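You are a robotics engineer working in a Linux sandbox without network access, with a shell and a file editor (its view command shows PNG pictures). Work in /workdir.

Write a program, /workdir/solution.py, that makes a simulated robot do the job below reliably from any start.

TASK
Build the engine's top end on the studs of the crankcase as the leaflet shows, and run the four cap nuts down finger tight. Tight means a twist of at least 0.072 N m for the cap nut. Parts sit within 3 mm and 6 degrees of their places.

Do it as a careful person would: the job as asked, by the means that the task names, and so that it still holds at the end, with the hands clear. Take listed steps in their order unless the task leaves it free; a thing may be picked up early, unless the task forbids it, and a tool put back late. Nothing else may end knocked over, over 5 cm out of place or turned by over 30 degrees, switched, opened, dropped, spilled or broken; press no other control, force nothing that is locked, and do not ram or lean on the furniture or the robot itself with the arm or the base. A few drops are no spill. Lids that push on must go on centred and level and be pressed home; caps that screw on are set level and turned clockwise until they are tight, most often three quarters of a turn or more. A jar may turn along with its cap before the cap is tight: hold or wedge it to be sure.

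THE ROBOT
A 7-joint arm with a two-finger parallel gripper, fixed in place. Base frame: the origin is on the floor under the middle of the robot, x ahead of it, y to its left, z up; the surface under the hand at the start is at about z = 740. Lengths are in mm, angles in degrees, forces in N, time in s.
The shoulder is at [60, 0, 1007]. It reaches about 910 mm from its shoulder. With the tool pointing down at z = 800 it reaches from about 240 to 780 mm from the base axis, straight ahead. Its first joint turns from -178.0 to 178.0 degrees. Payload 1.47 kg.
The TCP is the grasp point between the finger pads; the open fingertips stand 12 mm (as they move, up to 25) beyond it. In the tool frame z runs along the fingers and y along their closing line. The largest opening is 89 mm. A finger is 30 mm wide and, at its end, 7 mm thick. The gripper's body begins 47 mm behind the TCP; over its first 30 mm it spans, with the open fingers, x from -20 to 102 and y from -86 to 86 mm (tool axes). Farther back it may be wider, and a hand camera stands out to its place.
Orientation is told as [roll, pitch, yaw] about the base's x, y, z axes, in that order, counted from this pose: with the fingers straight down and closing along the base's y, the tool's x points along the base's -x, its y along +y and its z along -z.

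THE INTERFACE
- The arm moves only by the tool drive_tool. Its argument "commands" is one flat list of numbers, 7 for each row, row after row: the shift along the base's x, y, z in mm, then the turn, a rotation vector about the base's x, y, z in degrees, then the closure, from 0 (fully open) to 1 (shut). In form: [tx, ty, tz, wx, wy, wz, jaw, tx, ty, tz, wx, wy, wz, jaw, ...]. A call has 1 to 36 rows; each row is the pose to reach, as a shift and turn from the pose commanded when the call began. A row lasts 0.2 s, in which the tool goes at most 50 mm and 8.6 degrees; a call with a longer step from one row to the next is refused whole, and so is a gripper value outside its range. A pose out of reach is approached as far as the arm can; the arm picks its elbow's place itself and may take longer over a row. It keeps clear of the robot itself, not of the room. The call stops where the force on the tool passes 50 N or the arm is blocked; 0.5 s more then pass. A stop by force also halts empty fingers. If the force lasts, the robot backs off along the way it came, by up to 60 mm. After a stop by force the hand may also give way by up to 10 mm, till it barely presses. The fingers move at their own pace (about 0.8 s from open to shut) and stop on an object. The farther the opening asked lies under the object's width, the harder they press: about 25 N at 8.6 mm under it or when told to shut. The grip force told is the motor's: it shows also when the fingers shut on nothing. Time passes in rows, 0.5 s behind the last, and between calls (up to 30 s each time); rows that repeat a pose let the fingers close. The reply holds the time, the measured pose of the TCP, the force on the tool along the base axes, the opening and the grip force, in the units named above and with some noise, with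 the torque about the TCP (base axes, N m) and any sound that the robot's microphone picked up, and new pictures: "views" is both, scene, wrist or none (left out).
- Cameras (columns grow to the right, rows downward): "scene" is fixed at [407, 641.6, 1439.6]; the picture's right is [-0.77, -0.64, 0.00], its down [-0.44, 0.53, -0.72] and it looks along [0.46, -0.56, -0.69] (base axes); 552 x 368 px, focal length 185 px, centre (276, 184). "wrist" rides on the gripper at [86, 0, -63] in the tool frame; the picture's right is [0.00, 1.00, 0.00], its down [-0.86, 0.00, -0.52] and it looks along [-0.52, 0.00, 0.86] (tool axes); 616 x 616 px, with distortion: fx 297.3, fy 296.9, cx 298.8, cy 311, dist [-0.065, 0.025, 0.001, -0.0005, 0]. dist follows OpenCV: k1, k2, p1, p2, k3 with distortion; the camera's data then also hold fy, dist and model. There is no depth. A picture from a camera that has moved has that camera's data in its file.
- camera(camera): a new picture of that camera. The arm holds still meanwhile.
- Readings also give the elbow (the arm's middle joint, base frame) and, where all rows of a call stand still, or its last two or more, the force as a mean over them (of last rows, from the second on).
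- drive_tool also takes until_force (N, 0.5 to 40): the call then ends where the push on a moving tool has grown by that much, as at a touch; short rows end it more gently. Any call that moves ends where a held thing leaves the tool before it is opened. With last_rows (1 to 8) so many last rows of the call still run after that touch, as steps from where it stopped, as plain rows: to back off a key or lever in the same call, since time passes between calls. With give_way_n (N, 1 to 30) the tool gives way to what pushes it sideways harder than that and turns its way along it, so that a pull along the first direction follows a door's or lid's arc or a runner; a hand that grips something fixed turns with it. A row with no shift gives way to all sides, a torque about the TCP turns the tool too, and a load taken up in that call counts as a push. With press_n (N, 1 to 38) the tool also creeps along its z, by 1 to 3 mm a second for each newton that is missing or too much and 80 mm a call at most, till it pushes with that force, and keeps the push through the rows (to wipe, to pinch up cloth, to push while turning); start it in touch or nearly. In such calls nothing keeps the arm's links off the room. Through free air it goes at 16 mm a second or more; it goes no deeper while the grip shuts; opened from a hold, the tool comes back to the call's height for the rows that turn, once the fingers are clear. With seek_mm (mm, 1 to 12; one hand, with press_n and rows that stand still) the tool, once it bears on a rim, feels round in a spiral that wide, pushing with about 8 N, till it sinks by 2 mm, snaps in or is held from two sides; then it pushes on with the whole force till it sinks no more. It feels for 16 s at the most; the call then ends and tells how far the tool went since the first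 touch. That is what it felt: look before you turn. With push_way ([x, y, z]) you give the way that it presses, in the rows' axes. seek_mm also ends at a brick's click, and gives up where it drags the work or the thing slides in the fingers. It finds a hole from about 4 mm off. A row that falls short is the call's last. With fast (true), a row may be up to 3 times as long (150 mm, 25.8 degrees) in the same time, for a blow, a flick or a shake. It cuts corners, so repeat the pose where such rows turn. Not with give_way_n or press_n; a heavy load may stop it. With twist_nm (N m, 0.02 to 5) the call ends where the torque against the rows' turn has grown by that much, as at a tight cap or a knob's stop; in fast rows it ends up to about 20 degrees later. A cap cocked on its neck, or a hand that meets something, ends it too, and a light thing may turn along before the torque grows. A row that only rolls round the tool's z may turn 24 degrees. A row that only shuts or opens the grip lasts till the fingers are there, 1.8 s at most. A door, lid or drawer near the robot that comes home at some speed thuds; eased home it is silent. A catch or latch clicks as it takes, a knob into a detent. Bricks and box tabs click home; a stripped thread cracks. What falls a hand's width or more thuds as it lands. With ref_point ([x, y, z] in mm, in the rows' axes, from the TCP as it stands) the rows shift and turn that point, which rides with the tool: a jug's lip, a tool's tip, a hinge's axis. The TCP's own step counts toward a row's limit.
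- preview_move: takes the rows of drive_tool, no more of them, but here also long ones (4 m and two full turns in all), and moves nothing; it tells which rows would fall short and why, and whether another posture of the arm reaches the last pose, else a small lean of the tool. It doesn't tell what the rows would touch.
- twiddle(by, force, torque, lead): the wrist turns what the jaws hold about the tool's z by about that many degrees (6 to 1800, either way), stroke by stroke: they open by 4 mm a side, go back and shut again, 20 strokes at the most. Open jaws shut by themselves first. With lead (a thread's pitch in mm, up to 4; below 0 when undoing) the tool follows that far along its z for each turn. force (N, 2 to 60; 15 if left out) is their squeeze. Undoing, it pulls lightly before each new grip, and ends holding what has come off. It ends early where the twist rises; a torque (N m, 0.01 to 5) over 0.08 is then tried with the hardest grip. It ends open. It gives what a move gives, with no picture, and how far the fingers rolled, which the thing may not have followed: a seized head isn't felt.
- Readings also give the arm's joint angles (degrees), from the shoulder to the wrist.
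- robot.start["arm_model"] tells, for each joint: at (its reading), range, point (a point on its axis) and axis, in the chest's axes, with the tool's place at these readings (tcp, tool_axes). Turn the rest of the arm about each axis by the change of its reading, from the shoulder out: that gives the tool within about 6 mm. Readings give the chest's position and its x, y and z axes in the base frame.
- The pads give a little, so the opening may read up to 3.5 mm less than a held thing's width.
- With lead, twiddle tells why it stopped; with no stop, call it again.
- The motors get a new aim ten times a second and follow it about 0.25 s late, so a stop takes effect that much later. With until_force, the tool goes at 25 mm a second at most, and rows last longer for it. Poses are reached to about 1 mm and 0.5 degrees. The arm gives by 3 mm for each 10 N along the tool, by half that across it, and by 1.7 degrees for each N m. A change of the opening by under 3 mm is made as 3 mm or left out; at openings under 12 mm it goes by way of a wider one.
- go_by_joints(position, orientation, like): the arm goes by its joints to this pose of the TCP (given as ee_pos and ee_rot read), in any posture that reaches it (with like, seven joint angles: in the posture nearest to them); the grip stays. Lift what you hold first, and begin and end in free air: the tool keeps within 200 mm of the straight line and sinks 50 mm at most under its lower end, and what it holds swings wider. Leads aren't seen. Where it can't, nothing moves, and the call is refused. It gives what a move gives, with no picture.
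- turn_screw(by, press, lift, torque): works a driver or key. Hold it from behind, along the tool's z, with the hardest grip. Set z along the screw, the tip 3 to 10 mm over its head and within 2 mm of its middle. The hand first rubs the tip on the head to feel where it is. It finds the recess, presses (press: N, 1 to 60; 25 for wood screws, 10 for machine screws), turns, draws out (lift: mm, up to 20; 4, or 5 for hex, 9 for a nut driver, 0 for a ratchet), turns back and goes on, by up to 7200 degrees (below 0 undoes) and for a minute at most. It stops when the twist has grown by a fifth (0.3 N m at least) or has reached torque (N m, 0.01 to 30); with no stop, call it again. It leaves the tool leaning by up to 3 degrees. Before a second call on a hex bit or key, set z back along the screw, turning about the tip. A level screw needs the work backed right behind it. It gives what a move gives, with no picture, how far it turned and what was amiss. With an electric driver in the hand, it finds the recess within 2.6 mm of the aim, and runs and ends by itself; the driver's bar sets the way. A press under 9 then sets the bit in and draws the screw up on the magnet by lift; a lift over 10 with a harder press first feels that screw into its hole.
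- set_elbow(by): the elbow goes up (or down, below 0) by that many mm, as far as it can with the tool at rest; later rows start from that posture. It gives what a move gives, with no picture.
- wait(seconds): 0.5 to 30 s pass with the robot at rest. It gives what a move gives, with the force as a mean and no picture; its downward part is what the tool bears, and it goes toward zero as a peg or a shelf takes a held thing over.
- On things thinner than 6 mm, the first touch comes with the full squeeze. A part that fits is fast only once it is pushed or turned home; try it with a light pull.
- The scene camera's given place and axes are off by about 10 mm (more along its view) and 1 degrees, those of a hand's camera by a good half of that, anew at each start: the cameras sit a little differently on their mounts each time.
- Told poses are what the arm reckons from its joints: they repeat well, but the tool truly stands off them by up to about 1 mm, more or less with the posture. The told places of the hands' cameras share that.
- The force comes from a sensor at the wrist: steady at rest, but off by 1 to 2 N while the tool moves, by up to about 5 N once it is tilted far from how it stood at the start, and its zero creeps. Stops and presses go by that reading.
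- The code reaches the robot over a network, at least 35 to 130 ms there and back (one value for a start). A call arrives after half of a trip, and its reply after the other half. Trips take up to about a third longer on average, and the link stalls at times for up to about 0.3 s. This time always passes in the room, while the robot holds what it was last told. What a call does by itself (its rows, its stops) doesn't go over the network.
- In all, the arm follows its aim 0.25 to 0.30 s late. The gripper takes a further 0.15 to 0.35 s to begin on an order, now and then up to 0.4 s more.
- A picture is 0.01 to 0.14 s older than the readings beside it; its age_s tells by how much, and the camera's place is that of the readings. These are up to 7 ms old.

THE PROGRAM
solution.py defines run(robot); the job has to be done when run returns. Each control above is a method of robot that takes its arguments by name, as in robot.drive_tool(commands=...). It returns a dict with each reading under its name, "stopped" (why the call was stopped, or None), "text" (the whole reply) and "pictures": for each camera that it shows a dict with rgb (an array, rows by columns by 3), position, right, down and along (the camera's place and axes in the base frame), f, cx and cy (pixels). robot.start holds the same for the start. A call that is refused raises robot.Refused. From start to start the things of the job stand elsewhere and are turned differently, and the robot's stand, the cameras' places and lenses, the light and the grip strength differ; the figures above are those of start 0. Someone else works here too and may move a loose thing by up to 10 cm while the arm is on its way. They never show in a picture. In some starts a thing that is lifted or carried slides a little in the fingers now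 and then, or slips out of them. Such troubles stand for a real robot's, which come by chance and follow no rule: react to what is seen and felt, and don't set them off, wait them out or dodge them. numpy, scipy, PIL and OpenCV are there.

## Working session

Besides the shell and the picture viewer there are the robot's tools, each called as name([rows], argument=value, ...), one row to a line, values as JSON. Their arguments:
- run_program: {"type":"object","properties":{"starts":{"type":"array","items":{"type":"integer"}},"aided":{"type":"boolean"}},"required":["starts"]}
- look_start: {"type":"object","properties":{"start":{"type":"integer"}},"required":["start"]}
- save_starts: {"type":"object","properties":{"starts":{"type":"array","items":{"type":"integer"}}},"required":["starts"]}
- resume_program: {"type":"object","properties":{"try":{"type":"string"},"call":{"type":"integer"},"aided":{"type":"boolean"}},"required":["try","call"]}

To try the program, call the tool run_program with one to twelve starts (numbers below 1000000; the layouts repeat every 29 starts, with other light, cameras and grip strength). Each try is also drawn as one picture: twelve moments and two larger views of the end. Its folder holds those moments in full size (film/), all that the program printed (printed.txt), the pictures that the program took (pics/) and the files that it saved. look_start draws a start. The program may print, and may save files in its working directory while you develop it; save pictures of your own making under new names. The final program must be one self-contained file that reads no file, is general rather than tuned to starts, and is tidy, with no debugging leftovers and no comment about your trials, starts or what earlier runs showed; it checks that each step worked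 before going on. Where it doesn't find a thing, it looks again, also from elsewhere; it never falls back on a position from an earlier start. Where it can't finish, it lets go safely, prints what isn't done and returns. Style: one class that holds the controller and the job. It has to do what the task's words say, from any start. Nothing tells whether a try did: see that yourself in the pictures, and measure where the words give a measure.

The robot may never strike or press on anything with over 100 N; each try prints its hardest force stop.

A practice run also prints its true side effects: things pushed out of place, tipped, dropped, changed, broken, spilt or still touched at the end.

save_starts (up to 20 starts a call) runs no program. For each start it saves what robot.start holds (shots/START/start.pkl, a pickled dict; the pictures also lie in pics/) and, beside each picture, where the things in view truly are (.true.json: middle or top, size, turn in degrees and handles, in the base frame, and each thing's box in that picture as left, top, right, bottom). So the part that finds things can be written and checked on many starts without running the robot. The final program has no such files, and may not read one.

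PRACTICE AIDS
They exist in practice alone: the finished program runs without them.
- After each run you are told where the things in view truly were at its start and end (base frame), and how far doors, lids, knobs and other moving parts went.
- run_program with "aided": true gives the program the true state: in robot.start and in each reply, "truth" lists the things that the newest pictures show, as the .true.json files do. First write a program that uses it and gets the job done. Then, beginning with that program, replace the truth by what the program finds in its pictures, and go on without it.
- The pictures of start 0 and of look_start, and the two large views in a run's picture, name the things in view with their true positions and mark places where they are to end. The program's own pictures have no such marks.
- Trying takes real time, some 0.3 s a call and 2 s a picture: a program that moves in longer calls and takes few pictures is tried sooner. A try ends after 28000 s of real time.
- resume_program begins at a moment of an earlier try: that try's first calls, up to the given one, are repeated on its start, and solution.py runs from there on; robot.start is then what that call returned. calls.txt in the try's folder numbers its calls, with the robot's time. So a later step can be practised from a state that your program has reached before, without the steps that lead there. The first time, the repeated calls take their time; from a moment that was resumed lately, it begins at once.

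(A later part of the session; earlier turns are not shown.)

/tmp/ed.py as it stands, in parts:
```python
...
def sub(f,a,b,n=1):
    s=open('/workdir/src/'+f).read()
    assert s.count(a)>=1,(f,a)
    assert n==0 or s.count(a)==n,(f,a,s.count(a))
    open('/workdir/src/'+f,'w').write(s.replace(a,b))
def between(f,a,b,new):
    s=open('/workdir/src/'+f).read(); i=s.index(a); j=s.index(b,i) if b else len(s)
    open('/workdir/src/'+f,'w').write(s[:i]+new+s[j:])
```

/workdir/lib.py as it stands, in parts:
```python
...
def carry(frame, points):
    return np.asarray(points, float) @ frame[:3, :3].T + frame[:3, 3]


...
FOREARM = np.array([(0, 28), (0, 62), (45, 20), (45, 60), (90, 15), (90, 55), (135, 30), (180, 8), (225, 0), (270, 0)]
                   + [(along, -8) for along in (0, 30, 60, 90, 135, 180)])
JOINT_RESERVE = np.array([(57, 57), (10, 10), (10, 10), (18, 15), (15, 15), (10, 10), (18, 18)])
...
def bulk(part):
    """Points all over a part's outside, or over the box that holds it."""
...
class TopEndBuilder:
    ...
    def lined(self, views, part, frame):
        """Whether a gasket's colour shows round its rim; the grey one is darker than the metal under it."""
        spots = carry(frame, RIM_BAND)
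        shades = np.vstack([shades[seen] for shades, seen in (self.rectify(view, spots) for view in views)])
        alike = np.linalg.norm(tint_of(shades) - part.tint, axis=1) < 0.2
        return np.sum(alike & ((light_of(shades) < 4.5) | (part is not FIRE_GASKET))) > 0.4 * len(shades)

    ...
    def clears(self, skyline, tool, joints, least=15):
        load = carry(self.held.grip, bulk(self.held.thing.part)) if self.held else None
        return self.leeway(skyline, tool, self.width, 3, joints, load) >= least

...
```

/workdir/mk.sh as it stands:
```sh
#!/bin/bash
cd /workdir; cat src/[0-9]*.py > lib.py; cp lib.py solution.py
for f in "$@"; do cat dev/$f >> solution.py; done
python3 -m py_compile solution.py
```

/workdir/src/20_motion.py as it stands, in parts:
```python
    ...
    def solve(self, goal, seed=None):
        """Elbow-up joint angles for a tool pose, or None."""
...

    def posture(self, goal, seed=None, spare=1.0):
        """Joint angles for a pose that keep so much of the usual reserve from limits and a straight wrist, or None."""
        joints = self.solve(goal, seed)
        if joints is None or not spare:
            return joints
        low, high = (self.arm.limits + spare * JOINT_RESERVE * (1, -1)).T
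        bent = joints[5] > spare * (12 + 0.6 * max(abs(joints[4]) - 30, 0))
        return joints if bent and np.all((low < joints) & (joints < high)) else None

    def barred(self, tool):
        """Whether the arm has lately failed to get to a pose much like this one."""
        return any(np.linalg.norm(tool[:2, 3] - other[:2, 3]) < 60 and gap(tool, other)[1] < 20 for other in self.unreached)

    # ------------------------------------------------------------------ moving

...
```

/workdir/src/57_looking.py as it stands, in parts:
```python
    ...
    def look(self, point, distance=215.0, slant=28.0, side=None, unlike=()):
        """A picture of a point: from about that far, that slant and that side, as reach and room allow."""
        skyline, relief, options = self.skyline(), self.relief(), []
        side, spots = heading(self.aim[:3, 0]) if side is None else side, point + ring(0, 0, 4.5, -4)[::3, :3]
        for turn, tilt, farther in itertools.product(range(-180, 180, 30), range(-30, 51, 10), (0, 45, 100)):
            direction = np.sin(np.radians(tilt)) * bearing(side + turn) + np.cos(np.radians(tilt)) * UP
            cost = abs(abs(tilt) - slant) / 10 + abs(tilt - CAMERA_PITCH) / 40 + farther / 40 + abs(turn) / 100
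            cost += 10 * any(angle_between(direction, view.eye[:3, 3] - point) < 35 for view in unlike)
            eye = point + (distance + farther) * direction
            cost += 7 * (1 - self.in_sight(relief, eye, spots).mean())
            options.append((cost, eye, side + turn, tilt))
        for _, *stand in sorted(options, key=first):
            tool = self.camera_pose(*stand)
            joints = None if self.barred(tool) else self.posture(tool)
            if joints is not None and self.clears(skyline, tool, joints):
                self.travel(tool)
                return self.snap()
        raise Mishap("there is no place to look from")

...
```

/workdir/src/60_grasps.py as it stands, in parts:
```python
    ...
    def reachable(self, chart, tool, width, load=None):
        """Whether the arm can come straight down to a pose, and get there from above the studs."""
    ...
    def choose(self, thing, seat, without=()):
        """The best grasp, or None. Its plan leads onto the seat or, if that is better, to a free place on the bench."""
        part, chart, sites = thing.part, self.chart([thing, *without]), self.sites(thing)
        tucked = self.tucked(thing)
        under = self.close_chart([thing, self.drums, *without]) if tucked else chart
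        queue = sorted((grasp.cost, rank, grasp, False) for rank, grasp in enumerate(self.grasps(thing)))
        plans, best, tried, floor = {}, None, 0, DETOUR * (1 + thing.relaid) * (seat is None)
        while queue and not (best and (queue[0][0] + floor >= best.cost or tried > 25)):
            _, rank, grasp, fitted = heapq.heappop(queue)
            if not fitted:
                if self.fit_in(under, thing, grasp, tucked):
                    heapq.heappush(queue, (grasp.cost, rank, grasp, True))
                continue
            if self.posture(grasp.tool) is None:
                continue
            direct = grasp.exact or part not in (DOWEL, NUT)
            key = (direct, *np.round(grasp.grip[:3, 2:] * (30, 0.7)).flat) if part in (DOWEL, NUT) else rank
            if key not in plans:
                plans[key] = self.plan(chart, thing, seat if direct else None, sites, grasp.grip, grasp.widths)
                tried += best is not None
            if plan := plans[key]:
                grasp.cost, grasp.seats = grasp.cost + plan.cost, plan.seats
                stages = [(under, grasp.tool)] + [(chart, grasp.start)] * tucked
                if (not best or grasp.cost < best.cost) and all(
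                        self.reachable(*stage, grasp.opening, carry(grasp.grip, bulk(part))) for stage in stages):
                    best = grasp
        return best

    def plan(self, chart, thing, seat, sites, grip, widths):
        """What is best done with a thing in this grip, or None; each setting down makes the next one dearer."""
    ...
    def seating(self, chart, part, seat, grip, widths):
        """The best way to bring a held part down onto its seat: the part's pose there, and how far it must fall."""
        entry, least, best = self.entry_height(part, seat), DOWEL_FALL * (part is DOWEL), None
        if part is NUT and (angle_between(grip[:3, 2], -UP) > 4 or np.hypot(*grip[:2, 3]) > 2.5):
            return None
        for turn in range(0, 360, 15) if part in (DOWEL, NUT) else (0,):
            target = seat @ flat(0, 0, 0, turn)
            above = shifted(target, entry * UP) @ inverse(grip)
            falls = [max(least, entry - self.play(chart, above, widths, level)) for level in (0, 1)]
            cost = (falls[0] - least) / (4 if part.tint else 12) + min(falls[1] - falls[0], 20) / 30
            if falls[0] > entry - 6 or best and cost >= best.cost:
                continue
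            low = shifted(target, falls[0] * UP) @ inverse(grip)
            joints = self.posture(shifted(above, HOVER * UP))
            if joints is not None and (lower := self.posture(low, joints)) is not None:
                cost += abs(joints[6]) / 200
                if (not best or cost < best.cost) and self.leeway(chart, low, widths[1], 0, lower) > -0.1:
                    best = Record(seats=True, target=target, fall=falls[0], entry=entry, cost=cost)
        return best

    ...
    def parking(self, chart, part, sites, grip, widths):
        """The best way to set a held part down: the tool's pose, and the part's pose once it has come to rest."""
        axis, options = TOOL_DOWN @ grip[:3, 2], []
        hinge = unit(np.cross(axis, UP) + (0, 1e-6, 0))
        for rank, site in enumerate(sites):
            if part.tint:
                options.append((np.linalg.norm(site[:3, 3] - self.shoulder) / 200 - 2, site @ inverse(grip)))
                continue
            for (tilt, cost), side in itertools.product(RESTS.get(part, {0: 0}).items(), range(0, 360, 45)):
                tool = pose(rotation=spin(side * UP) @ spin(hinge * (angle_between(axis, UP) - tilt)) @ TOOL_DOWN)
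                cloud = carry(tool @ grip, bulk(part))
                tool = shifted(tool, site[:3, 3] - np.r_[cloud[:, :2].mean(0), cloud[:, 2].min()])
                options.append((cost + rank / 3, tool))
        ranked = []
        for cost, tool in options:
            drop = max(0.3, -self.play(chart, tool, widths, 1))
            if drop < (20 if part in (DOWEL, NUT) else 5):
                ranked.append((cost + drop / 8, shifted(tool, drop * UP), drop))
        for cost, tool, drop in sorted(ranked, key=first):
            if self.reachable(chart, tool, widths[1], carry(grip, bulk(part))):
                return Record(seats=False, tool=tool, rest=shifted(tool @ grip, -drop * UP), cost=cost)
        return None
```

```bash
cd /workdir; cat > /tmp/e3.py <<'E'
import sys; sys.path.insert(0,'/tmp')
from ed import *
between('20_motion.py','''    def posture(''','''    def barred(''','''    def posture(self, goal, seed=None, spare=1.0):
        """Joint angles for a pose that keep so much of the usual reserve from their limits, or None."""
        joints = self.solve(goal, seed)
        if joints is None or not spare:
            return joints
        low, high = (self.arm.limits + spare * JOINT_RESERVE * (1, -1)).T
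        return joints if np.all((low < joints) & (joints < high)) and joints[5] > 12 * spare else None

    @staticmethod
    def strain(joints):
        """How near the wrist is to turning over, as a cost."""
        return max(12 + 0.6 * max(abs(joints[4]) - 30, 0) - joints[5], 0) / 10

''')
sub('57_looking.py','''            if joints is not None and self.clears(''','''            if joints is not None and not self.strain(joints) and self.clears(''')
sub('60_grasps.py','''            if self.posture(grasp.tool) is None:
                continue
''','''            if (joints := self.posture(grasp.tool)) is None:
                continue
''')
sub('60_grasps.py','''grasp.cost + plan.cost, plan.seats''','''grasp.cost + self.strain(joints) + plan.cost, plan.seats''')
sub('60_grasps.py','''cost += abs(joints[6]) / 200
''','''cost += abs(joints[6]) / 200 + self.strain(joints) / 2
''')
sub('60_grasps.py','''            if self.reachable(chart, tool, widths[1], carry(grip, bulk(part))):
''','''            if self.reachable(chart, tool, widths[1], carry(grip, bulk(part))) \\
                    and (part.tint or not self.strain(self.solve(tool))):
''')
E
python3 /tmp/e3.py; ./mk.sh log.py;  . ./par.sh; par /tmp/feas.py
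```

```text
 0 r465| ct30/9.7P0 || dl0/6.0 dl0/5.9 bt35/3.5 bl0/3.7 dl0/1.1 dl-12/1.5 ft35/3.4 hd0/0.6 ct-0/1.6 ct-0/1.8 cr0/0.6 ct0/0.0 ct0/0.0 ct0/7.4P0 ct0/0.0 ct12/8.0P0 ct0/0.0 58s 
 1 r493| ct4/23.0P0 dl12/12.7P0 || dl30/4.3 dl-40/4.2 bt35/3.6 bl0/3.5 dl0/0.7 dl0/1.1 ft-45/3.4 hd0/0.4 ct0/0.6 ct-0/1.8 cr10/1.8 ct0/0.0 ct0/0.0 ct0/10.4P0 ct0/0.0 ct0/16.2P120 ct15/17.8P20 ct0/0.2 69s 
 2 r524| dl12/10.0P0 || dl36/4.1 dl-40/4.3 bt35/3.5 bl0/3.7 dl0/0.7 dl0/1.1 ft-0/8.5 hd-0/0.6 ct0/0.5 ct-35/10.7 cr-0/0.6 ct0/0.0 ct0/8.2P0 ct0/0.0 ct12/8.4P0 ct0/0.0 ct-24/10.2P0 ct0/0.0 64s 
 3 r493| || dl30/4.2 dl30/4.4 ct0/7.0P0 bt35/3.5 bl0/3.7 dl0/1.1 dl12/2.0 ct0/7.0P0 ct0/7.0P0 ft-0/8.4 hd0/0.5 ct0/1.8 ct-0/1.9 cr0/0.5 ct0/0.1 ct0/0.1 ct0/0.1 ct12/8.0P0 ct0/0.1 43s 
 4 r473| || dl0/5.9 dl0/6.0 ct15/12.1P bt39/4.0 bl-1/3.7 dl0/0.7 dl0/1.1 ft-44/3.5 hd-0/0.5 ct0/1.0 ct-0/2.0 cr-0/0.5 ct12/8.8P0 ct0/0.1 ct15/14.5P20 ct0/0.0 ct25/14.6P10 ct0/0.1 ct0/15.6P20 ct0/0.0 59s 
 5 r580| || dl-40/4.4 dl-40/4.4 ct-0/9.0P bt-45/8.5 bl0/3.8 dl0/0.7 dl12/4.4 ct-24/9.0P0 ft39/22.3 hd0/0.7 ct0/0.6 ct-45/9.8 cr0/0.7 ct0/0.2 ct0/0.1 ct-30/9.7P0 ct0/0.2 ct15/12.2P20 ct0/0.1 63s 
 6 r546| || dl24/4.8 dl30/4.8 bt35/3.7 bl0/3.4 dl0/0.8 dl0/1.1 ft39/3.1 hd0/1.1 ct9/6.0 ct0/1.7 cr15/8.3 ct0/0.0 ct-12/8.0P0 ct0/0.0 ct12/8.0P0 ct0/0.0 ct-25/14.3P20 ct0/0.0 67s 
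 7 r432| || dl36/4.2 dl-40/4.2 bt35/3.6 bl-0/3.7 dl0/0.7 dl12/1.7 ct0/7.0P0 ft35/3.4 hd0/0.5 ct0/1.1 ct-0/1.8 cr0/0.9 ct0/0.1 ct12/8.0P0 ct0/0.1 ct12/8.0P0 ct0/0.1 ct0/10.4P0 ct0/0.0 72s 
 8 r472| || dl0/5.9 dl0/6.0 bt35/3.6 bl0/3.6 dl0/0.7 dl0/0.7 ct0/7.0P0 ft-44/3.5 hd-0/0.5 ct-15r6/2.9 ct0/1.9 cr0/0.5 ct0/0.2 ct12/8.0P0 ct0/0.1 ct0/12.3P30 ct0/0.0 ct0/12.3P30 ct0/0.2 55s 
10 r487| || dl30/4.2 dl30/4.6 bt-45/7.7 bl0/3.6 dl0/0.7 dl0/0.7 ft0/8.6 hd0/0.4 ct0/3.6 ct0/7.0P0 ct0/1.9 cr0/0.4 ct0/0.1 ct0/0.5 ct0/9.0P0 ct0/0.1 ct12/13.2P0 ct0/0.1 44s 
12 r565| [DRAG cover [147.9 175.3  25.3] by [-79.5 -42.3   0. ] lean -45 roll 0 3s] || dl0/6.0 dl30/4.7 bt35/3.7 bl0/3.4 dl24/5.7 dl-60/10.2 ft-45/3.3 hd-0/0.3 ct0r-7/3.4 ct0/1.7 cr10r-8/4.9 ct0/1.2 ct12/8.0P0 ct0/0.0 ct0/8.2P0 ct0/0.1 ct35/25.0P10 ct0/0.0 66s 
14 r580| || dl-40/4.3 dl-40/4.8 bt-45/7.9 bl1/3.8 dl0/0.7 dl0/1.2 ft39/22.3 hd-0/0.7 ct0/0.6 ct-45/9.8 cr0/0.7 ct0/0.4 ct0/8.2P0 ct0/0.1 ct0/13.6P30 ct0/0.1 ct-55/13.8P10 ct0/0.1 45s 
16 r473| || dl-40/4.5 dl24/4.8 bt35/3.5 bl0/3.6 dl0/1.1 dl12/1.9 ft-45/3.4 hd-0/0.5 ct-15/5.5 ct-0/1.9 cr-0/0.5 ct0/0.0 ct0/0.2 ct0/0.0 ct-55r-6/30.3P30 ct0/0.0 31s 
17 r596| [DRAG cover [229.4 111.8  24.6] by [-55.4 -70.9   0. ] lean -0 roll -24 2s] || dl0/6.0 dl-40/4.1 ct0/7.0P0 bt35/3.7 bl-1/3.5 dl0/1.1 dl36/4.4 ft-45/3.3 hd0r8/3.5 ct0/1.0 ct0/7.0P0 ct0/1.8 cr-10/2.5 ct0/0.0 ct0/0.0 ct0/7.8P0 ct0/0.1 ct0/13.8P30 ct0/0.0 58s 
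18 r604| [ROLL] [ROLL] dl8r-10/18.0P0 || dl0/6.0 dl-40/4.6 bt35/3.7 bl-10/5.1 dl0/0.7 dl0/1.8 ct0/7.0P0 ft-45/3.3 hd-20/3.2 ct-30/7.2 ct-0/1.7 cr-20r8/6.4 ct0/0.0 ct0/0.0 ct0/0.0 ct0/2.6 74s 
19 r589| || dl0/6.0 dl0/5.9 bt-45/6.6 bl0/3.7 dl0/0.7 dl-30/3.1 ft-0/8.4 hd-0/0.6 ct16/6.9 ct-46/9.9 cr0/0.6 ct0/0.0 ct0/1.3 ct12/8.0P0 ct0/0.1 ct-24/9.0P0 ct0/0.1 58s 
```

```bash
cd /workdir; rm -rf /tmp/src_ctx10; cp -r src /tmp/src_ctx10
./mk.sh log.py
```

```text
(no output)
```

run_program(starts=[135,127,119,118,126,130,133,125,128,129,132], aided=true)

```text
start 135: the program ran to its end; ended at 2678 s after 1047 calls; force stops 0; side effects: none; picture: runs/044_start135/film.png
truly, at the start (base frame, mm): new cylinder barrel middle [361.0, 260.0, 778.0], turned 29.0 degrees; new cylinder head middle [461.0, 373.0, 766.0], turned -48.0 degrees; finned cam cover middle [511.0, 513.0, 752.0], turned -42.0 degrees; base gasket middle [-14.0, 639.0, 753.0], turned -50.0 degrees; fire ring gasket middle [72.0, 711.0, 753.0], turned -50.0 degrees; cover gasket middle [158.0, 783.0, 753.0], turned -50.0 degrees; hollow dowel middle [407.0, 481.0, 748.0], turned 58.0 degrees; hollow dowel middle [387.0, 458.0, 748.0], turned 84.0 degrees; hollow dowel middle [453.0, 702.0, 748.0], turned 117.0 degrees; hollow dowel middle [348.0, 396.0, 748.0], turned -159.0 degrees; new camshaft middle [341.0, 662.0, 755.0], turned -25.0 degrees; cap nut middle [221.0, 302.0, 748.0], turned -60.0 degrees; cap nut middle [140.0, 631.0, 748.0], turned -134.0 degrees; cap nut middle [248.0, 740.0, 748.0], turned 40.0 degrees; dowel block middle [158.0, 450.0, 749.0], turned -45.0 degrees
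truly, at the end (base frame, mm): new cylinder barrel middle [263.0, 557.0, 867.0], turned -45.0 degrees; new cylinder head middle [263.0, 558.0, 933.0], turned -45.0 degrees; finned cam cover middle [260.0, 561.0, 972.0], turned -45.0 degrees; cover gasket middle [261.0, 560.0, 959.0], turned -45.0 degrees; cap nut middle [230.0, 552.0, 993.0], turned -53.0 degrees; cap nut middle [269.0, 513.0, 993.0], turned 6.0 degrees; cap nut middle [268.0, 590.0, 993.0], turned -98.0 degrees; cap nut middle [308.0, 551.0, 993.0], turned 83.0 degrees; dowel block middle [158.0, 450.0, 749.0], turned -45.0 degrees; gasket rest middle [72.0, 711.0, 746.0], turned -50.0 degrees
truly, parts that move: brown mailer left inner wall turns from 90 (shut) to 0 (open) degrees: 0 at the start, 0 to 0 on the way, 0 at the end; brown mailer left wall top turns from 90 (shut) to 0 (open) degrees: 0 at the start, 0 to 0 on the way, 0 at the end; brown mailer left outer wall turns from 90 (shut) to 0 (open) degrees: -0 at the start, -0 to -0 on the way, -0 at the end; brown mailer left front ear turns from 90 (shut) to 0 (open) degrees: -0 at the start, -0 to -0 on the way, -0 at the end; brown mailer left lid wing turns from 90 (shut) to 0 (open) degrees: 0 at the start, 0 to 0 on the way, 0 at the end; brown mailer tuck flap turns from 90 (shut) to 0 (open) degrees: -0 at the start, -0 to -0 on the way, -0 at the end; brown mailer left back ear turns from 90 (shut) to 0 (open) degrees: 0 at the start, 0 to 0 on the way, 0 at the end

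start 127: the program ran to its end; ended at 2398 s after 997 calls; force stops 0; side effects: none; picture: runs/044_start127/film.png
truly, at the start (base frame, mm): new cylinder barrel middle [43.0, -480.0, 778.0], turned -139.0 degrees; new cylinder head middle [212.0, -445.0, 766.0], turned -16.0 degrees; finned cam cover middle [322.0, -563.0, 752.0], turned -39.0 degrees; base gasket middle [399.0, -56.0, 753.0], turned -131.0 degrees; fire ring gasket middle [484.0, -128.0, 753.0], turned -131.0 degrees; cover gasket middle [569.0, -201.0, 753.0], turned -131.0 degrees; hollow dowel middle [515.0, -467.0, 748.0], turned -127.0 degrees; hollow dowel middle [398.0, -465.0, 748.0], turned -154.0 degrees; hollow dowel middle [549.0, -416.0, 748.0], turned 78.0 degrees; hollow dowel middle [442.0, -427.0, 748.0], turned 131.0 degrees; new camshaft middle [486.0, -271.0, 755.0], turned -141.0 degrees; cap nut middle [399.0, -47.0, 748.0], turned -100.0 degrees; cap nut middle [555.0, -181.0, 762.0], turned 134.0 degrees; cap nut middle [244.0, -303.0, 748.0], turned -138.0 degrees; cap nut middle [511.0, -92.0, 762.0], turned 95.0 degrees
truly, at the end (base frame, mm): new cylinder barrel middle [345.0, -334.0, 867.0], turned -134.0 degrees; new cylinder head middle [345.0, -333.0, 933.0], turned -135.0 degrees; finned cam cover middle [348.0, -331.0, 972.0], turned -135.0 degrees; cover gasket middle [349.0, -331.0, 959.0], turned -135.0 degrees; cap nut middle [300.0, -340.0, 993.0], turned 24.0 degrees; cap nut middle [340.0, -301.0, 993.0], turned -124.0 degrees; cap nut middle [378.0, -339.0, 993.0], turned -172.0 degrees; cap nut middle [339.0, -378.0, 993.0], turned 163.0 degrees; dowel block middle [238.0, -228.0, 749.0], turned -135.0 degrees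; gasket rest middle [484.0, -128.0, 746.0], turned -130.0 degrees; top end leaflet middle [465.0, -693.0, 873.0], turned -136.0 degrees
truly, parts that move: brown mailer left inner wall turns from 90 (shut) to 0 (open) degrees: 0 at the start, 0 to 0 on the way, 0 at the end; brown mailer left wall top turns from 90 (shut) to 0 (open) degrees: 0 at the start, 0 to 0 on the way, 0 at the end; brown mailer left outer wall turns from 90 (shut) to 0 (open) degrees: -0 at the start, -0 to -0 on the way, -0 at the end; brown mailer left front ear turns from 90 (shut) to 0 (open) degrees: -0 at the start, -0 to -0 on the way, -0 at the end; brown mailer left back ear turns from 90 (shut) to 0 (open) degrees: 0 at the start, 0 to 0 on the way, 0 at the end; brown mailer left lid wing turns from 90 (shut) to 0 (open) degrees: 0 at the start, 0 to 0 on the way, 0 at the end

start 119: the program ran to its end; ended at 2394 s after 956 calls; force stops 0; side effects: none; picture: runs/044_start119/film.png
truly, at the start (base frame, mm): new cylinder barrel middle [399.0, -169.0, 778.0], turned 101.0 degrees; new cylinder head middle [519.0, -29.0, 766.0], turned -82.0 degrees; finned cam cover middle [647.0, -49.0, 752.0], turned -102.0 degrees; base gasket middle [405.0, 401.0, 753.0], turned -91.0 degrees; fire ring gasket middle [517.0, 398.0, 753.0], turned -91.0 degrees; cover gasket middle [629.0, 395.0, 753.0], turned -91.0 degrees; hollow dowel middle [642.0, 134.0, 748.0], turned -136.0 degrees; hollow dowel middle [334.0, -66.0, 748.0], turned -60.0 degrees; hollow dowel middle [640.0, 94.0, 748.0], turned 68.0 degrees; new camshaft middle [568.0, -169.0, 755.0], turned 41.0 degrees; cap nut middle [537.0, 344.0, 761.0], turned -6.0 degrees; cap nut middle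 [525.0, 412.0, 762.0], turned 142.0 degrees; cap nut middle [378.0, 429.0, 762.0], turned -91.0 degrees; cap nut middle [534.0, 297.0, 748.0], turned 131.0 degrees; dowel block middle [380.0, 157.0, 749.0], turned -90.0 degrees
truly, at the end (base frame, mm): new cylinder barrel middle [530.0, 158.0, 867.0], turned -91.0 degrees; new cylinder head middle [530.0, 159.0, 933.0], turned -90.0 degrees; finned cam cover middle [531.0, 163.0, 972.0], turned -90.0 degrees; cap nut middle [503.0, 122.0, 993.0], turned 139.0 degrees; cap nut middle [503.0, 178.0, 993.0], turned -35.0 degrees; cap nut middle [557.0, 122.0, 993.0], turned 69.0 degrees; cap nut middle [557.0, 178.0, 993.0], turned -95.0 degrees; dowel block middle [380.0, 157.0, 749.0], turned -90.0 degrees; gasket rest middle [517.0, 397.0, 746.0], turned -91.0 degrees
truly, parts that move: brown mailer left inner wall turns from 90 (shut) to 0 (open) degrees: 0 at the start, 0 to 0 on the way, 0 at the end; brown mailer left wall top turns from 90 (shut) to 0 (open) degrees: 0 at the start, 0 to 0 on the way, 0 at the end; brown mailer left front ear turns from 90 (shut) to 0 (open) degrees: -0 at the start, -0 to -0 on the way, -0 at the end; brown mailer left outer wall turns from 90 (shut) to 0 (open) degrees: -0 at the start, -0 to -0 on the way, -0 at the end; brown mailer left back ear turns from 90 (shut) to 0 (open) degrees: 0 at the start, 0 to 0 on the way, 0 at the end; brown mailer left lid wing turns from 90 (shut) to 0 (open) degrees: 0 at the start, 0 to 0 on the way, 0 at the end

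start 118: the program ran to its end; ended at 2506 s after 1030 calls; force stops 0; side effects: none; picture: runs/044_start118/film.png
truly, at the start (base frame, mm): new cylinder barrel middle [289.0, 184.0, 778.0], turned 27.0 degrees; new cylinder head middle [427.0, 292.0, 766.0], turned 31.0 degrees; finned cam cover middle [456.0, 451.0, 752.0], turned -33.0 degrees; base gasket middle [-4.0, 555.0, 753.0], turned -41.0 degrees; fire ring gasket middle [70.0, 640.0, 753.0], turned -41.0 degrees; cover gasket middle [143.0, 724.0, 753.0], turned -41.0 degrees; hollow dowel middle [365.0, 614.0, 748.0], turned -75.0 degrees; hollow dowel middle [233.0, 381.0, 748.0], turned -118.0 degrees; hollow dowel middle [321.0, 586.0, 748.0], turned -18.0 degrees; hollow dowel middle [397.0, 504.0, 748.0], turned -58.0 degrees; new camshaft middle [354.0, 385.0, 755.0], turned -142.0 degrees; cap nut middle [119.0, 795.0, 748.0], turned -162.0 degrees; cap nut middle [153.0, 542.0, 748.0], turned -63.0 degrees; cap nut middle [-68.0, 600.0, 748.0], turned -170.0 degrees; cap nut middle [380.0, 148.0, 748.0], turned 67.0 degrees; dowel block middle [158.0, 380.0, 749.0], turned -45.0 degrees
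truly, at the end (base frame, mm): new cylinder barrel middle [263.0, 486.0, 867.0], turned -45.0 degrees; new cylinder head middle [263.0, 487.0, 933.0], turned -45.0 degrees; finned cam cover middle [260.0, 490.0, 972.0], turned -45.0 degrees; cap nut middle [268.0, 520.0, 993.0], turned -12.0 degrees; cap nut middle [269.0, 442.0, 993.0], turned 20.0 degrees; cap nut middle [230.0, 482.0, 993.0], turned -81.0 degrees; cap nut middle [308.0, 480.0, 993.0], turned -28.0 degrees; dowel block middle [158.0, 380.0, 749.0], turned -45.0 degrees; gasket rest middle [70.0, 639.0, 746.0], turned -41.0 degrees
truly, parts that move: brown mailer left inner wall turns from 90 (shut) to 0 (open) degrees: 0 at the start, 0 to 0 on the way, 0 at the end; brown mailer left wall top turns from 90 (shut) to 0 (open) degrees: 0 at the start, 0 to 0 on the way, 0 at the end; brown mailer left outer wall turns from 90 (shut) to 0 (open) degrees: -0 at the start, -0 to -0 on the way, -0 at the end; brown mailer left front ear turns from 90 (shut) to 0 (open) degrees: -0 at the start, -0 to -0 on the way, -0 at the end

start 126: the program ran to its end; ended at 2218 s after 916 calls; force stops 0; side effects: none; picture: runs/044_start126/film.png
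truly, at the start (base frame, mm): new cylinder barrel middle [502.0, 76.0, 778.0], turned 162.0 degrees; new cylinder head middle [639.0, 150.0, 766.0], turned 144.0 degrees; finned cam cover middle [627.0, 332.0, 752.0], turned -61.0 degrees; base gasket middle [114.0, 417.0, 753.0], turned -49.0 degrees; fire ring gasket middle [198.0, 491.0, 753.0], turned -49.0 degrees; cover gasket middle [282.0, 565.0, 753.0], turned -49.0 degrees; hollow dowel middle [425.0, 564.0, 748.0], turned -113.0 degrees; hollow dowel middle [377.0, 618.0, 748.0], turned 44.0 degrees; hollow dowel middle [519.0, 203.0, 748.0], turned -73.0 degrees; hollow dowel middle [537.0, 373.0, 748.0], turned 175.0 degrees; new camshaft middle [158.0, 269.0, 755.0], turned 126.0 degrees; cap nut middle [265.0, 542.0, 762.0], turned -165.0 degrees; cap nut middle [181.0, 396.0, 752.0], turned -99.0 degrees; cap nut middle [140.0, 472.0, 748.0], turned 34.0 degrees; cap nut middle [365.0, 259.0, 748.0], turned 72.0 degrees; dowel block middle [278.0, 230.0, 749.0], turned -47.0 degrees
truly, at the end (base frame, mm): new cylinder barrel middle [404.0, 345.0, 867.0], turned -45.0 degrees; new cylinder head middle [404.0, 346.0, 933.0], turned -45.0 degrees; finned cam cover middle [401.0, 349.0, 972.0], turned -45.0 degrees; cover gasket middle [401.0, 349.0, 959.0], turned -45.0 degrees; cap nut middle [449.0, 339.0, 993.0], turned 73.0 degrees; cap nut middle [371.0, 340.0, 993.0], turned -107.0 degrees; cap nut middle [411.0, 301.0, 993.0], turned -9.0 degrees; cap nut middle [409.0, 378.0, 993.0], turned 71.0 degrees; dowel block middle [278.0, 230.0, 749.0], turned -47.0 degrees; gasket rest middle [198.0, 491.0, 746.0], turned -49.0 degrees; top end leaflet middle [758.0, 474.0, 873.0], turned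 -45.0 degrees
truly, parts that move: brown mailer left inner wall turns from 90 (shut) to 0 (open) degrees: 0 at the start, 0 to 0 on the way, 0 at the end; brown mailer left wall top turns from 90 (shut) to 0 (open) degrees: 0 at the start, 0 to 0 on the way, 0 at the end

start 130: the program ran to its end; ended at 2500 s after 1021 calls; force stops 0; side effects: none; picture: runs/044_start130/film.png
truly, at the start (base frame, mm): new cylinder barrel middle [347.0, 169.0, 778.0], turned 9.0 degrees; new cylinder head middle [582.0, 135.0, 766.0], turned 20.0 degrees; finned cam cover middle [659.0, 296.0, 752.0], turned -79.0 degrees; base gasket middle [335.0, 655.0, 753.0], turned -90.0 degrees; fire ring gasket middle [447.0, 654.0, 753.0], turned -90.0 degrees; cover gasket middle [559.0, 653.0, 753.0], turned -90.0 degrees; hollow dowel middle [585.0, 470.0, 748.0], turned -123.0 degrees; hollow dowel middle [512.0, 237.0, 748.0], turned -42.0 degrees; hollow dowel middle [394.0, 268.0, 748.0], turned 75.0 degrees; new camshaft middle [306.0, 318.0, 767.0], turned -98.0 degrees; cap nut middle [557.0, 668.0, 746.0], turned -164.0 degrees; cap nut middle [360.0, 249.0, 746.0], turned -87.0 degrees; cap nut middle [431.0, 284.0, 748.0], turned -90.0 degrees; spark plug box middle [365.0, -25.0, 750.0], turned -6.0 degrees; piston ring box middle [480.0, -25.0, 748.0], turned -86.0 degrees; brown mailer left inner wall middle [403.0, -128.0, 741.0], turned to 0.0 degrees (shut 90.0, open 0.0)
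truly, at the end (base frame, mm): new cylinder barrel middle [480.0, 408.0, 867.0], turned -91.0 degrees; new cylinder head middle [480.0, 408.0, 933.0], turned -90.0 degrees; finned cam cover middle [481.0, 412.0, 972.0], turned -90.0 degrees; cap nut middle [507.0, 428.0, 993.0], turned -105.0 degrees; cap nut middle [453.0, 372.0, 993.0], turned 131.0 degrees; cap nut middle [507.0, 372.0, 993.0], turned 38.0 degrees; cap nut middle [453.0, 428.0, 993.0], turned 54.0 degrees; dowel block middle [330.0, 408.0, 749.0], turned -90.0 degrees; gasket rest middle [447.0, 653.0, 746.0], turned -90.0 degrees
truly, parts that move: brown mailer left inner wall turns from 90 (shut) to 0 (open) degrees: 0 at the start, 0 to 0 on the way, 0 at the end; brown mailer left outer wall turns from 90 (shut) to 0 (open) degrees: -0 at the start, -0 to -0 on the way, -0 at the end; brown mailer left front ear turns from 90 (shut) to 0 (open) degrees: -0 at the start, -0 to -0 on the way, -0 at the end; brown mailer left wall top turns from 90 (shut) to 0 (open) degrees: 0 at the start, 0 to 0 on the way, 0 at the end; brown mailer front wall turns from 90 (shut) to 0 (open) degrees: 0 at the start, 0 to 0 on the way, 0 at the end; brown mailer left lid wing turns from 90 (shut) to 0 (open) degrees: 0 at the start, 0 to 0 on the way, 0 at the end; brown mailer left back ear turns from 90 (shut) to 0 (open) degrees: 0 at the start, 0 to 0 on the way, 0 at the end

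start 133: the program ran to its end; ended at 2208 s after 779 calls; force stops 0; side effects: none; picture: runs/044_start133/film.png
truly, at the start (base frame, mm): new cylinder barrel middle [709.0, -127.0, 778.0], turned -38.0 degrees; new cylinder head middle [815.0, -43.0, 766.0], turned 118.0 degrees; finned cam cover middle [878.0, 125.0, 752.0], turned 148.0 degrees; base gasket middle [343.0, 291.0, 753.0], turned -46.0 degrees; fire ring gasket middle [424.0, 368.0, 753.0], turned -46.0 degrees; cover gasket middle [505.0, 445.0, 753.0], turned -46.0 degrees; hollow dowel middle [632.0, -43.0, 748.0], turned 34.0 degrees; hollow dowel middle [473.0, 282.0, 748.0], turned -125.0 degrees; hollow dowel middle [690.0, 100.0, 748.0], turned -126.0 degrees; new camshaft middle [484.0, 30.0, 755.0], turned 135.0 degrees; cap nut middle [601.0, -41.0, 747.0], turned -126.0 degrees; cap nut middle [347.0, 247.0, 762.0], turned -166.0 degrees; cap nut middle [621.0, 376.0, 748.0], turned -179.0 degrees; cap nut middle [481.0, 419.0, 762.0], turned -170.0 degrees
truly, at the end (base frame, mm): new cylinder barrel middle [472.0, 135.0, 799.0], turned 138.0 degrees; new cylinder head middle [815.0, -43.0, 766.0], turned 118.0 degrees; finned cam cover middle [802.0, 105.0, 752.0], turned 146.0 degrees; base gasket middle [613.0, 207.0, 841.0], turned -45.0 degrees; fire ring gasket middle [424.0, 368.0, 753.0], turned -46.0 degrees; cover gasket middle [505.0, 445.0, 753.0], turned -46.0 degrees; hollow dowel middle [632.0, -43.0, 748.0], turned 34.0 degrees; hollow dowel middle [723.0, 247.0, 748.0], turned 26.0 degrees; hollow dowel middle [583.0, 199.0, 840.0], turned -28.0 degrees; new camshaft middle [484.0, 30.0, 755.0], turned 135.0 degrees; cap nut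 middle [601.0, -41.0, 747.0], turned -126.0 degrees; cap nut middle [432.0, 183.0, 760.0], turned 19.0 degrees; cap nut middle [621.0, 376.0, 748.0], turned -179.0 degrees; cap nut middle [481.0, 419.0, 762.0], turned -170.0 degrees; dowel block middle [511.0, 97.0, 749.0], turned -45.0 degrees; gasket rest middle [424.0, 367.0, 746.0], turned -46.0 degrees
truly, parts that move: brown mailer left inner wall turns from 90 (shut) to 0 (open) degrees: 0 at the start, 0 to 0 on the way, 0 at the end; brown mailer left wall top turns from 90 (shut) to 0 (open) degrees: 0 at the start, 0 to 0 on the way, 0 at the end

start 125: the program ran to its end; ended at 2189 s after 985 calls; force stops 0; side effects: none; picture: runs/044_start125/film.png
truly, at the start (base frame, mm): new cylinder barrel middle [467.0, 164.0, 778.0], turned -134.0 degrees; new cylinder head middle [525.0, 410.0, 766.0], turned -41.0 degrees; finned cam cover middle [628.0, 323.0, 752.0], turned 24.0 degrees; base gasket middle [54.0, 549.0, 753.0], turned -45.0 degrees; fire ring gasket middle [132.0, 629.0, 753.0], turned -45.0 degrees; cover gasket middle [211.0, 709.0, 753.0], turned -45.0 degrees; hollow dowel middle [440.0, 359.0, 748.0], turned 71.0 degrees; hollow dowel middle [208.0, 538.0, 748.0], turned 47.0 degrees; hollow dowel middle [401.0, 728.0, 748.0], turned 124.0 degrees; hollow dowel middle [528.0, 279.0, 748.0], turned -167.0 degrees; new camshaft middle [339.0, 224.0, 755.0], turned -164.0 degrees; cap nut middle [325.0, 610.0, 748.0], turned -23.0 degrees; cap nut middle [208.0, 471.0, 748.0], turned -13.0 degrees; dowel block middle [228.0, 380.0, 749.0], turned -45.0 degrees
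truly, at the end (base frame, mm): new cylinder barrel middle [334.0, 487.0, 867.0], turned -45.0 degrees; new cylinder head middle [334.0, 487.0, 933.0], turned -45.0 degrees; finned cam cover middle [628.0, 323.0, 752.0], turned 24.0 degrees; cover gasket middle [214.0, 665.0, 748.0], turned -40.0 degrees; new camshaft middle [329.0, 492.0, 959.0], turned -45.0 degrees; cap nut middle [325.0, 610.0, 748.0], turned -23.0 degrees; cap nut middle [-22.0, 553.0, 746.0], turned -60.0 degrees; cap nut middle [208.0, 471.0, 748.0], turned -13.0 degrees; gasket rest middle [132.0, 629.0, 746.0], turned -45.0 degrees; dowel block middle [228.0, 380.0, 749.0], turned -45.0 degrees
truly, parts that move: brown mailer left inner wall turns from 90 (shut) to 0 (open) degrees: 0 at the start, 0 to 0 on the way, 0 at the end; brown mailer left wall top turns from 90 (shut) to 0 (open) degrees: 0 at the start, 0 to 0 on the way, 0 at the end; brown mailer left outer wall turns from 90 (shut) to 0 (open) degrees: -0 at the start, -0 to -0 on the way, -0 at the end; brown mailer left front ear turns from 90 (shut) to 0 (open) degrees: -0 at the start, -0 to -0 on the way, -0 at the end; brown mailer left back ear turns from 90 (shut) to 0 (open) degrees: 0 at the start, 0 to 0 on the way, 0 at the end; brown mailer left lid wing turns from 90 (shut) to 0 (open) degrees: 0 at the start, 0 to 0 on the way, 0 at the end

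start 128: the program ran to its end; ended at 2745 s after 1058 calls; force stops 0; side effects: none; picture: runs/044_start128/film.png
truly, at the start (base frame, mm): new cylinder barrel middle [734.0, -267.0, 778.0], turned 53.0 degrees; new cylinder head middle [796.0, -115.0, 766.0], turned 94.0 degrees; finned cam cover middle [855.0, 58.0, 752.0], turned 132.0 degrees; base gasket middle [362.0, 146.0, 753.0], turned -44.0 degrees; fire ring gasket middle [441.0, 226.0, 753.0], turned -44.0 degrees; cover gasket middle [519.0, 306.0, 753.0], turned -44.0 degrees; hollow dowel middle [617.0, -54.0, 748.0], turned -128.0 degrees; hollow dowel middle [294.0, 89.0, 748.0], turned 140.0 degrees; hollow dowel middle [492.0, 128.0, 748.0], turned 102.0 degrees; new camshaft middle [645.0, -177.0, 755.0], turned -47.0 degrees; cap nut middle [494.0, 318.0, 746.0], turned -163.0 degrees; cap nut middle [679.0, 165.0, 748.0], turned 63.0 degrees; cap nut middle [559.0, -179.0, 748.0], turned -27.0 degrees; cap nut middle [614.0, -112.0, 760.0], turned -107.0 degrees; dowel block middle [511.0, -45.0, 749.0], turned -45.0 degrees
truly, at the end (base frame, mm): new cylinder barrel middle [616.0, 62.0, 867.0], turned -45.0 degrees; new cylinder head middle [617.0, 62.0, 933.0], turned -45.0 degrees; finned cam cover middle [614.0, 66.0, 972.0], turned -45.0 degrees; cover gasket middle [615.0, 65.0, 959.0], turned -43.0 degrees; cap nut middle [622.0, 95.0, 993.0], turned 79.0 degrees; cap nut middle [583.0, 57.0, 993.0], turned -157.0 degrees; cap nut middle [661.0, 56.0, 993.0], turned -85.0 degrees; cap nut middle [623.0, 18.0, 993.0], turned -13.0 degrees; dowel block middle [511.0, -45.0, 749.0], turned -45.0 degrees; gasket rest middle [441.0, 225.0, 746.0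], turned -44.0 degrees
truly, parts that move: brown mailer left inner wall turns from 90 (shut) to 0 (open) degrees: 0 at the start, 0 to 0 on the way, 0 at the end; brown mailer left wall top turns from 90 (shut) to 0 (open) degrees: 0 at the start, 0 to 0 on the way, 0 at the end; brown mailer left outer wall turns from 90 (shut) to 0 (open) degrees: -0 at the start, -0 to -0 on the way, -0 at the end; brown mailer left back ear turns from 90 (shut) to 0 (open) degrees: 0 at the start, 0 to 0 on the way, 0 at the end; brown mailer left lid wing turns from 90 (shut) to 0 (open) degrees: 0 at the start, 0 to 0 on the way, 0 at the end; brown mailer left front ear turns from 90 (shut) to 0 (open) degrees: -0 at the start, -0 to -0 on the way, -0 at the end

start 129: the program ran to its end; ended at 2515 s after 995 calls; force stops 0; side effects: none; picture: runs/044_start129/film.png
truly, at the start (base frame, mm): new cylinder barrel middle [602.0, 189.0, 778.0], turned -61.0 degrees; new cylinder head middle [719.0, 284.0, 766.0], turned -49.0 degrees; finned cam cover middle [560.0, 452.0, 752.0], turned 122.0 degrees; base gasket middle [127.0, 488.0, 753.0], turned -45.0 degrees; fire ring gasket middle [206.0, 568.0, 753.0], turned -45.0 degrees; cover gasket middle [285.0, 647.0, 753.0], turned -45.0 degrees; hollow dowel middle [460.0, 556.0, 748.0], turned 72.0 degrees; hollow dowel middle [285.0, 496.0, 748.0], turned 33.0 degrees; hollow dowel middle [378.0, 583.0, 748.0], turned 96.0 degrees; hollow dowel middle [554.0, 319.0, 748.0], turned 60.0 degrees; new camshaft middle [216.0, 438.0, 761.0], turned -111.0 degrees; cap nut middle [337.0, 607.0, 755.0], turned -98.0 degrees; cap nut middle [330.0, 519.0, 748.0], turned -60.0 degrees;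 cap nut middle [346.0, 320.0, 760.0], turned 141.0 degrees; cap nut middle [551.0, 354.0, 746.0], turned -39.0 degrees; dowel block middle [299.0, 309.0, 749.0], turned -45.0 degrees
truly, at the end (base frame, mm): new cylinder barrel middle [405.0, 416.0, 867.0], turned -45.0 degrees; new cylinder head middle [405.0, 416.0, 933.0], turned -45.0 degrees; finned cam cover middle [401.0, 420.0, 972.0], turned -45.0 degrees; cap nut middle [409.0, 449.0, 993.0], turned 109.0 degrees; cap nut middle [371.0, 411.0, 993.0], turned -85.0 degrees; cap nut middle [449.0, 409.0, 993.0], turned 98.0 degrees; cap nut middle [411.0, 371.0, 993.0], turned -86.0 degrees; dowel block middle [299.0, 309.0, 749.0], turned -45.0 degrees; gasket rest middle [206.0, 567.0, 746.0], turned -45.0 degrees; top end leaflet middle [721.0, 536.0, 873.0], turned -44.0 degrees
truly, parts that move: brown mailer left inner wall turns from 90 (shut) to 0 (open) degrees: 0 at the start, 0 to 0 on the way, 0 at the end; brown mailer left outer wall turns from 90 (shut) to 0 (open) degrees: -0 at the start, -0 to -0 on the way, -0 at the end; brown mailer left wall top turns from 90 (shut) to 0 (open) degrees: 0 at the start, 0 to 0 on the way, 0 at the end; brown mailer left back ear turns from 90 (shut) to 0 (open) degrees: 0 at the start, 0 to 0 on the way, 0 at the end; brown mailer left lid wing turns from 90 (shut) to 0 (open) degrees: 0 at the start, 0 to 0 on the way, 0 at the end; brown mailer left front ear turns from 90 (shut) to 0 (open) degrees: -0 at the start, -0 to -0 on the way, -0 at the end

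start 132: the program ran to its end; ended at 2473 s after 980 calls; force stops 0; side effects: none; picture: runs/044_start132/film.png
truly, at the start (base frame, mm): new cylinder barrel middle [394.0, -177.0, 778.0], turned -107.0 degrees; new cylinder head middle [527.0, -153.0, 766.0], turned -77.0 degrees; finned cam cover middle [647.0, -94.0, 752.0], turned 79.0 degrees; base gasket middle [351.0, 316.0, 753.0], turned -91.0 degrees; fire ring gasket middle [463.0, 313.0, 753.0], turned -91.0 degrees; cover gasket middle [577.0, 311.0, 753.0], turned -92.0 degrees; hollow dowel middle [652.0, 165.0, 748.0], turned -18.0 degrees; hollow dowel middle [312.0, 182.0, 748.0], turned -146.0 degrees; hollow dowel middle [640.0, 86.0, 748.0], turned -163.0 degrees; new camshaft middle [497.0, 207.0, 755.0], turned -137.0 degrees; cap nut middle [582.0, 313.0, 746.0], turned 41.0 degrees; cap nut middle [373.0, 60.0, 760.0], turned 151.0 degrees; cap nut middle [329.0, 255.0, 760.0], turned 140.0 degrees; cap nut middle [391.0, -274.0, 748.0], turned 53.0 degrees; dowel block middle [380.0, 57.0, 749.0], turned -90.0 degrees
truly, at the end (base frame, mm): new cylinder barrel middle [530.0, 58.0, 867.0], turned -90.0 degrees; new cylinder head middle [531.0, 58.0, 933.0], turned -90.0 degrees; finned cam cover middle [531.0, 62.0, 972.0], turned -90.0 degrees; cap nut middle [557.0, 78.0, 993.0], turned -113.0 degrees; cap nut middle [503.0, 78.0, 993.0], turned 79.0 degrees; cap nut middle [503.0, 22.0, 993.0], turned 138.0 degrees; cap nut middle [557.0, 22.0, 993.0], turned 19.0 degrees; dowel block middle [380.0, 57.0, 749.0], turned -90.0 degrees; top end leaflet middle [846.0, -54.0, 873.0], turned -100.0 degrees; gasket rest middle [463.0, 313.0, 746.0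], turned -91.0 degrees
truly, parts that move: brown mailer left inner wall turns from 90 (shut) to 0 (open) degrees: 0 at the start, 0 to 0 on the way, 0 at the end; brown mailer left wall top turns from 90 (shut) to 0 (open) degrees: 0 at the start, 0 to 0 on the way, 0 at the end; brown mailer left outer wall turns from 90 (shut) to 0 (open) degrees: -0 at the start, -0 to -0 on the way, -0 at the end; brown mailer left front ear turns from 90 (shut) to 0 (open) degrees: -0 at the start, -0 to -0 on the way, -0 at the end; brown mailer left lid wing turns from 90 (shut) to 0 (open) degrees: 0 at the start, 0 to 0 on the way, 0 at the end; brown mailer left back ear turns from 90 (shut) to 0 (open) degrees: 0 at the start, 0 to 0 on the way, 0 at the end
```

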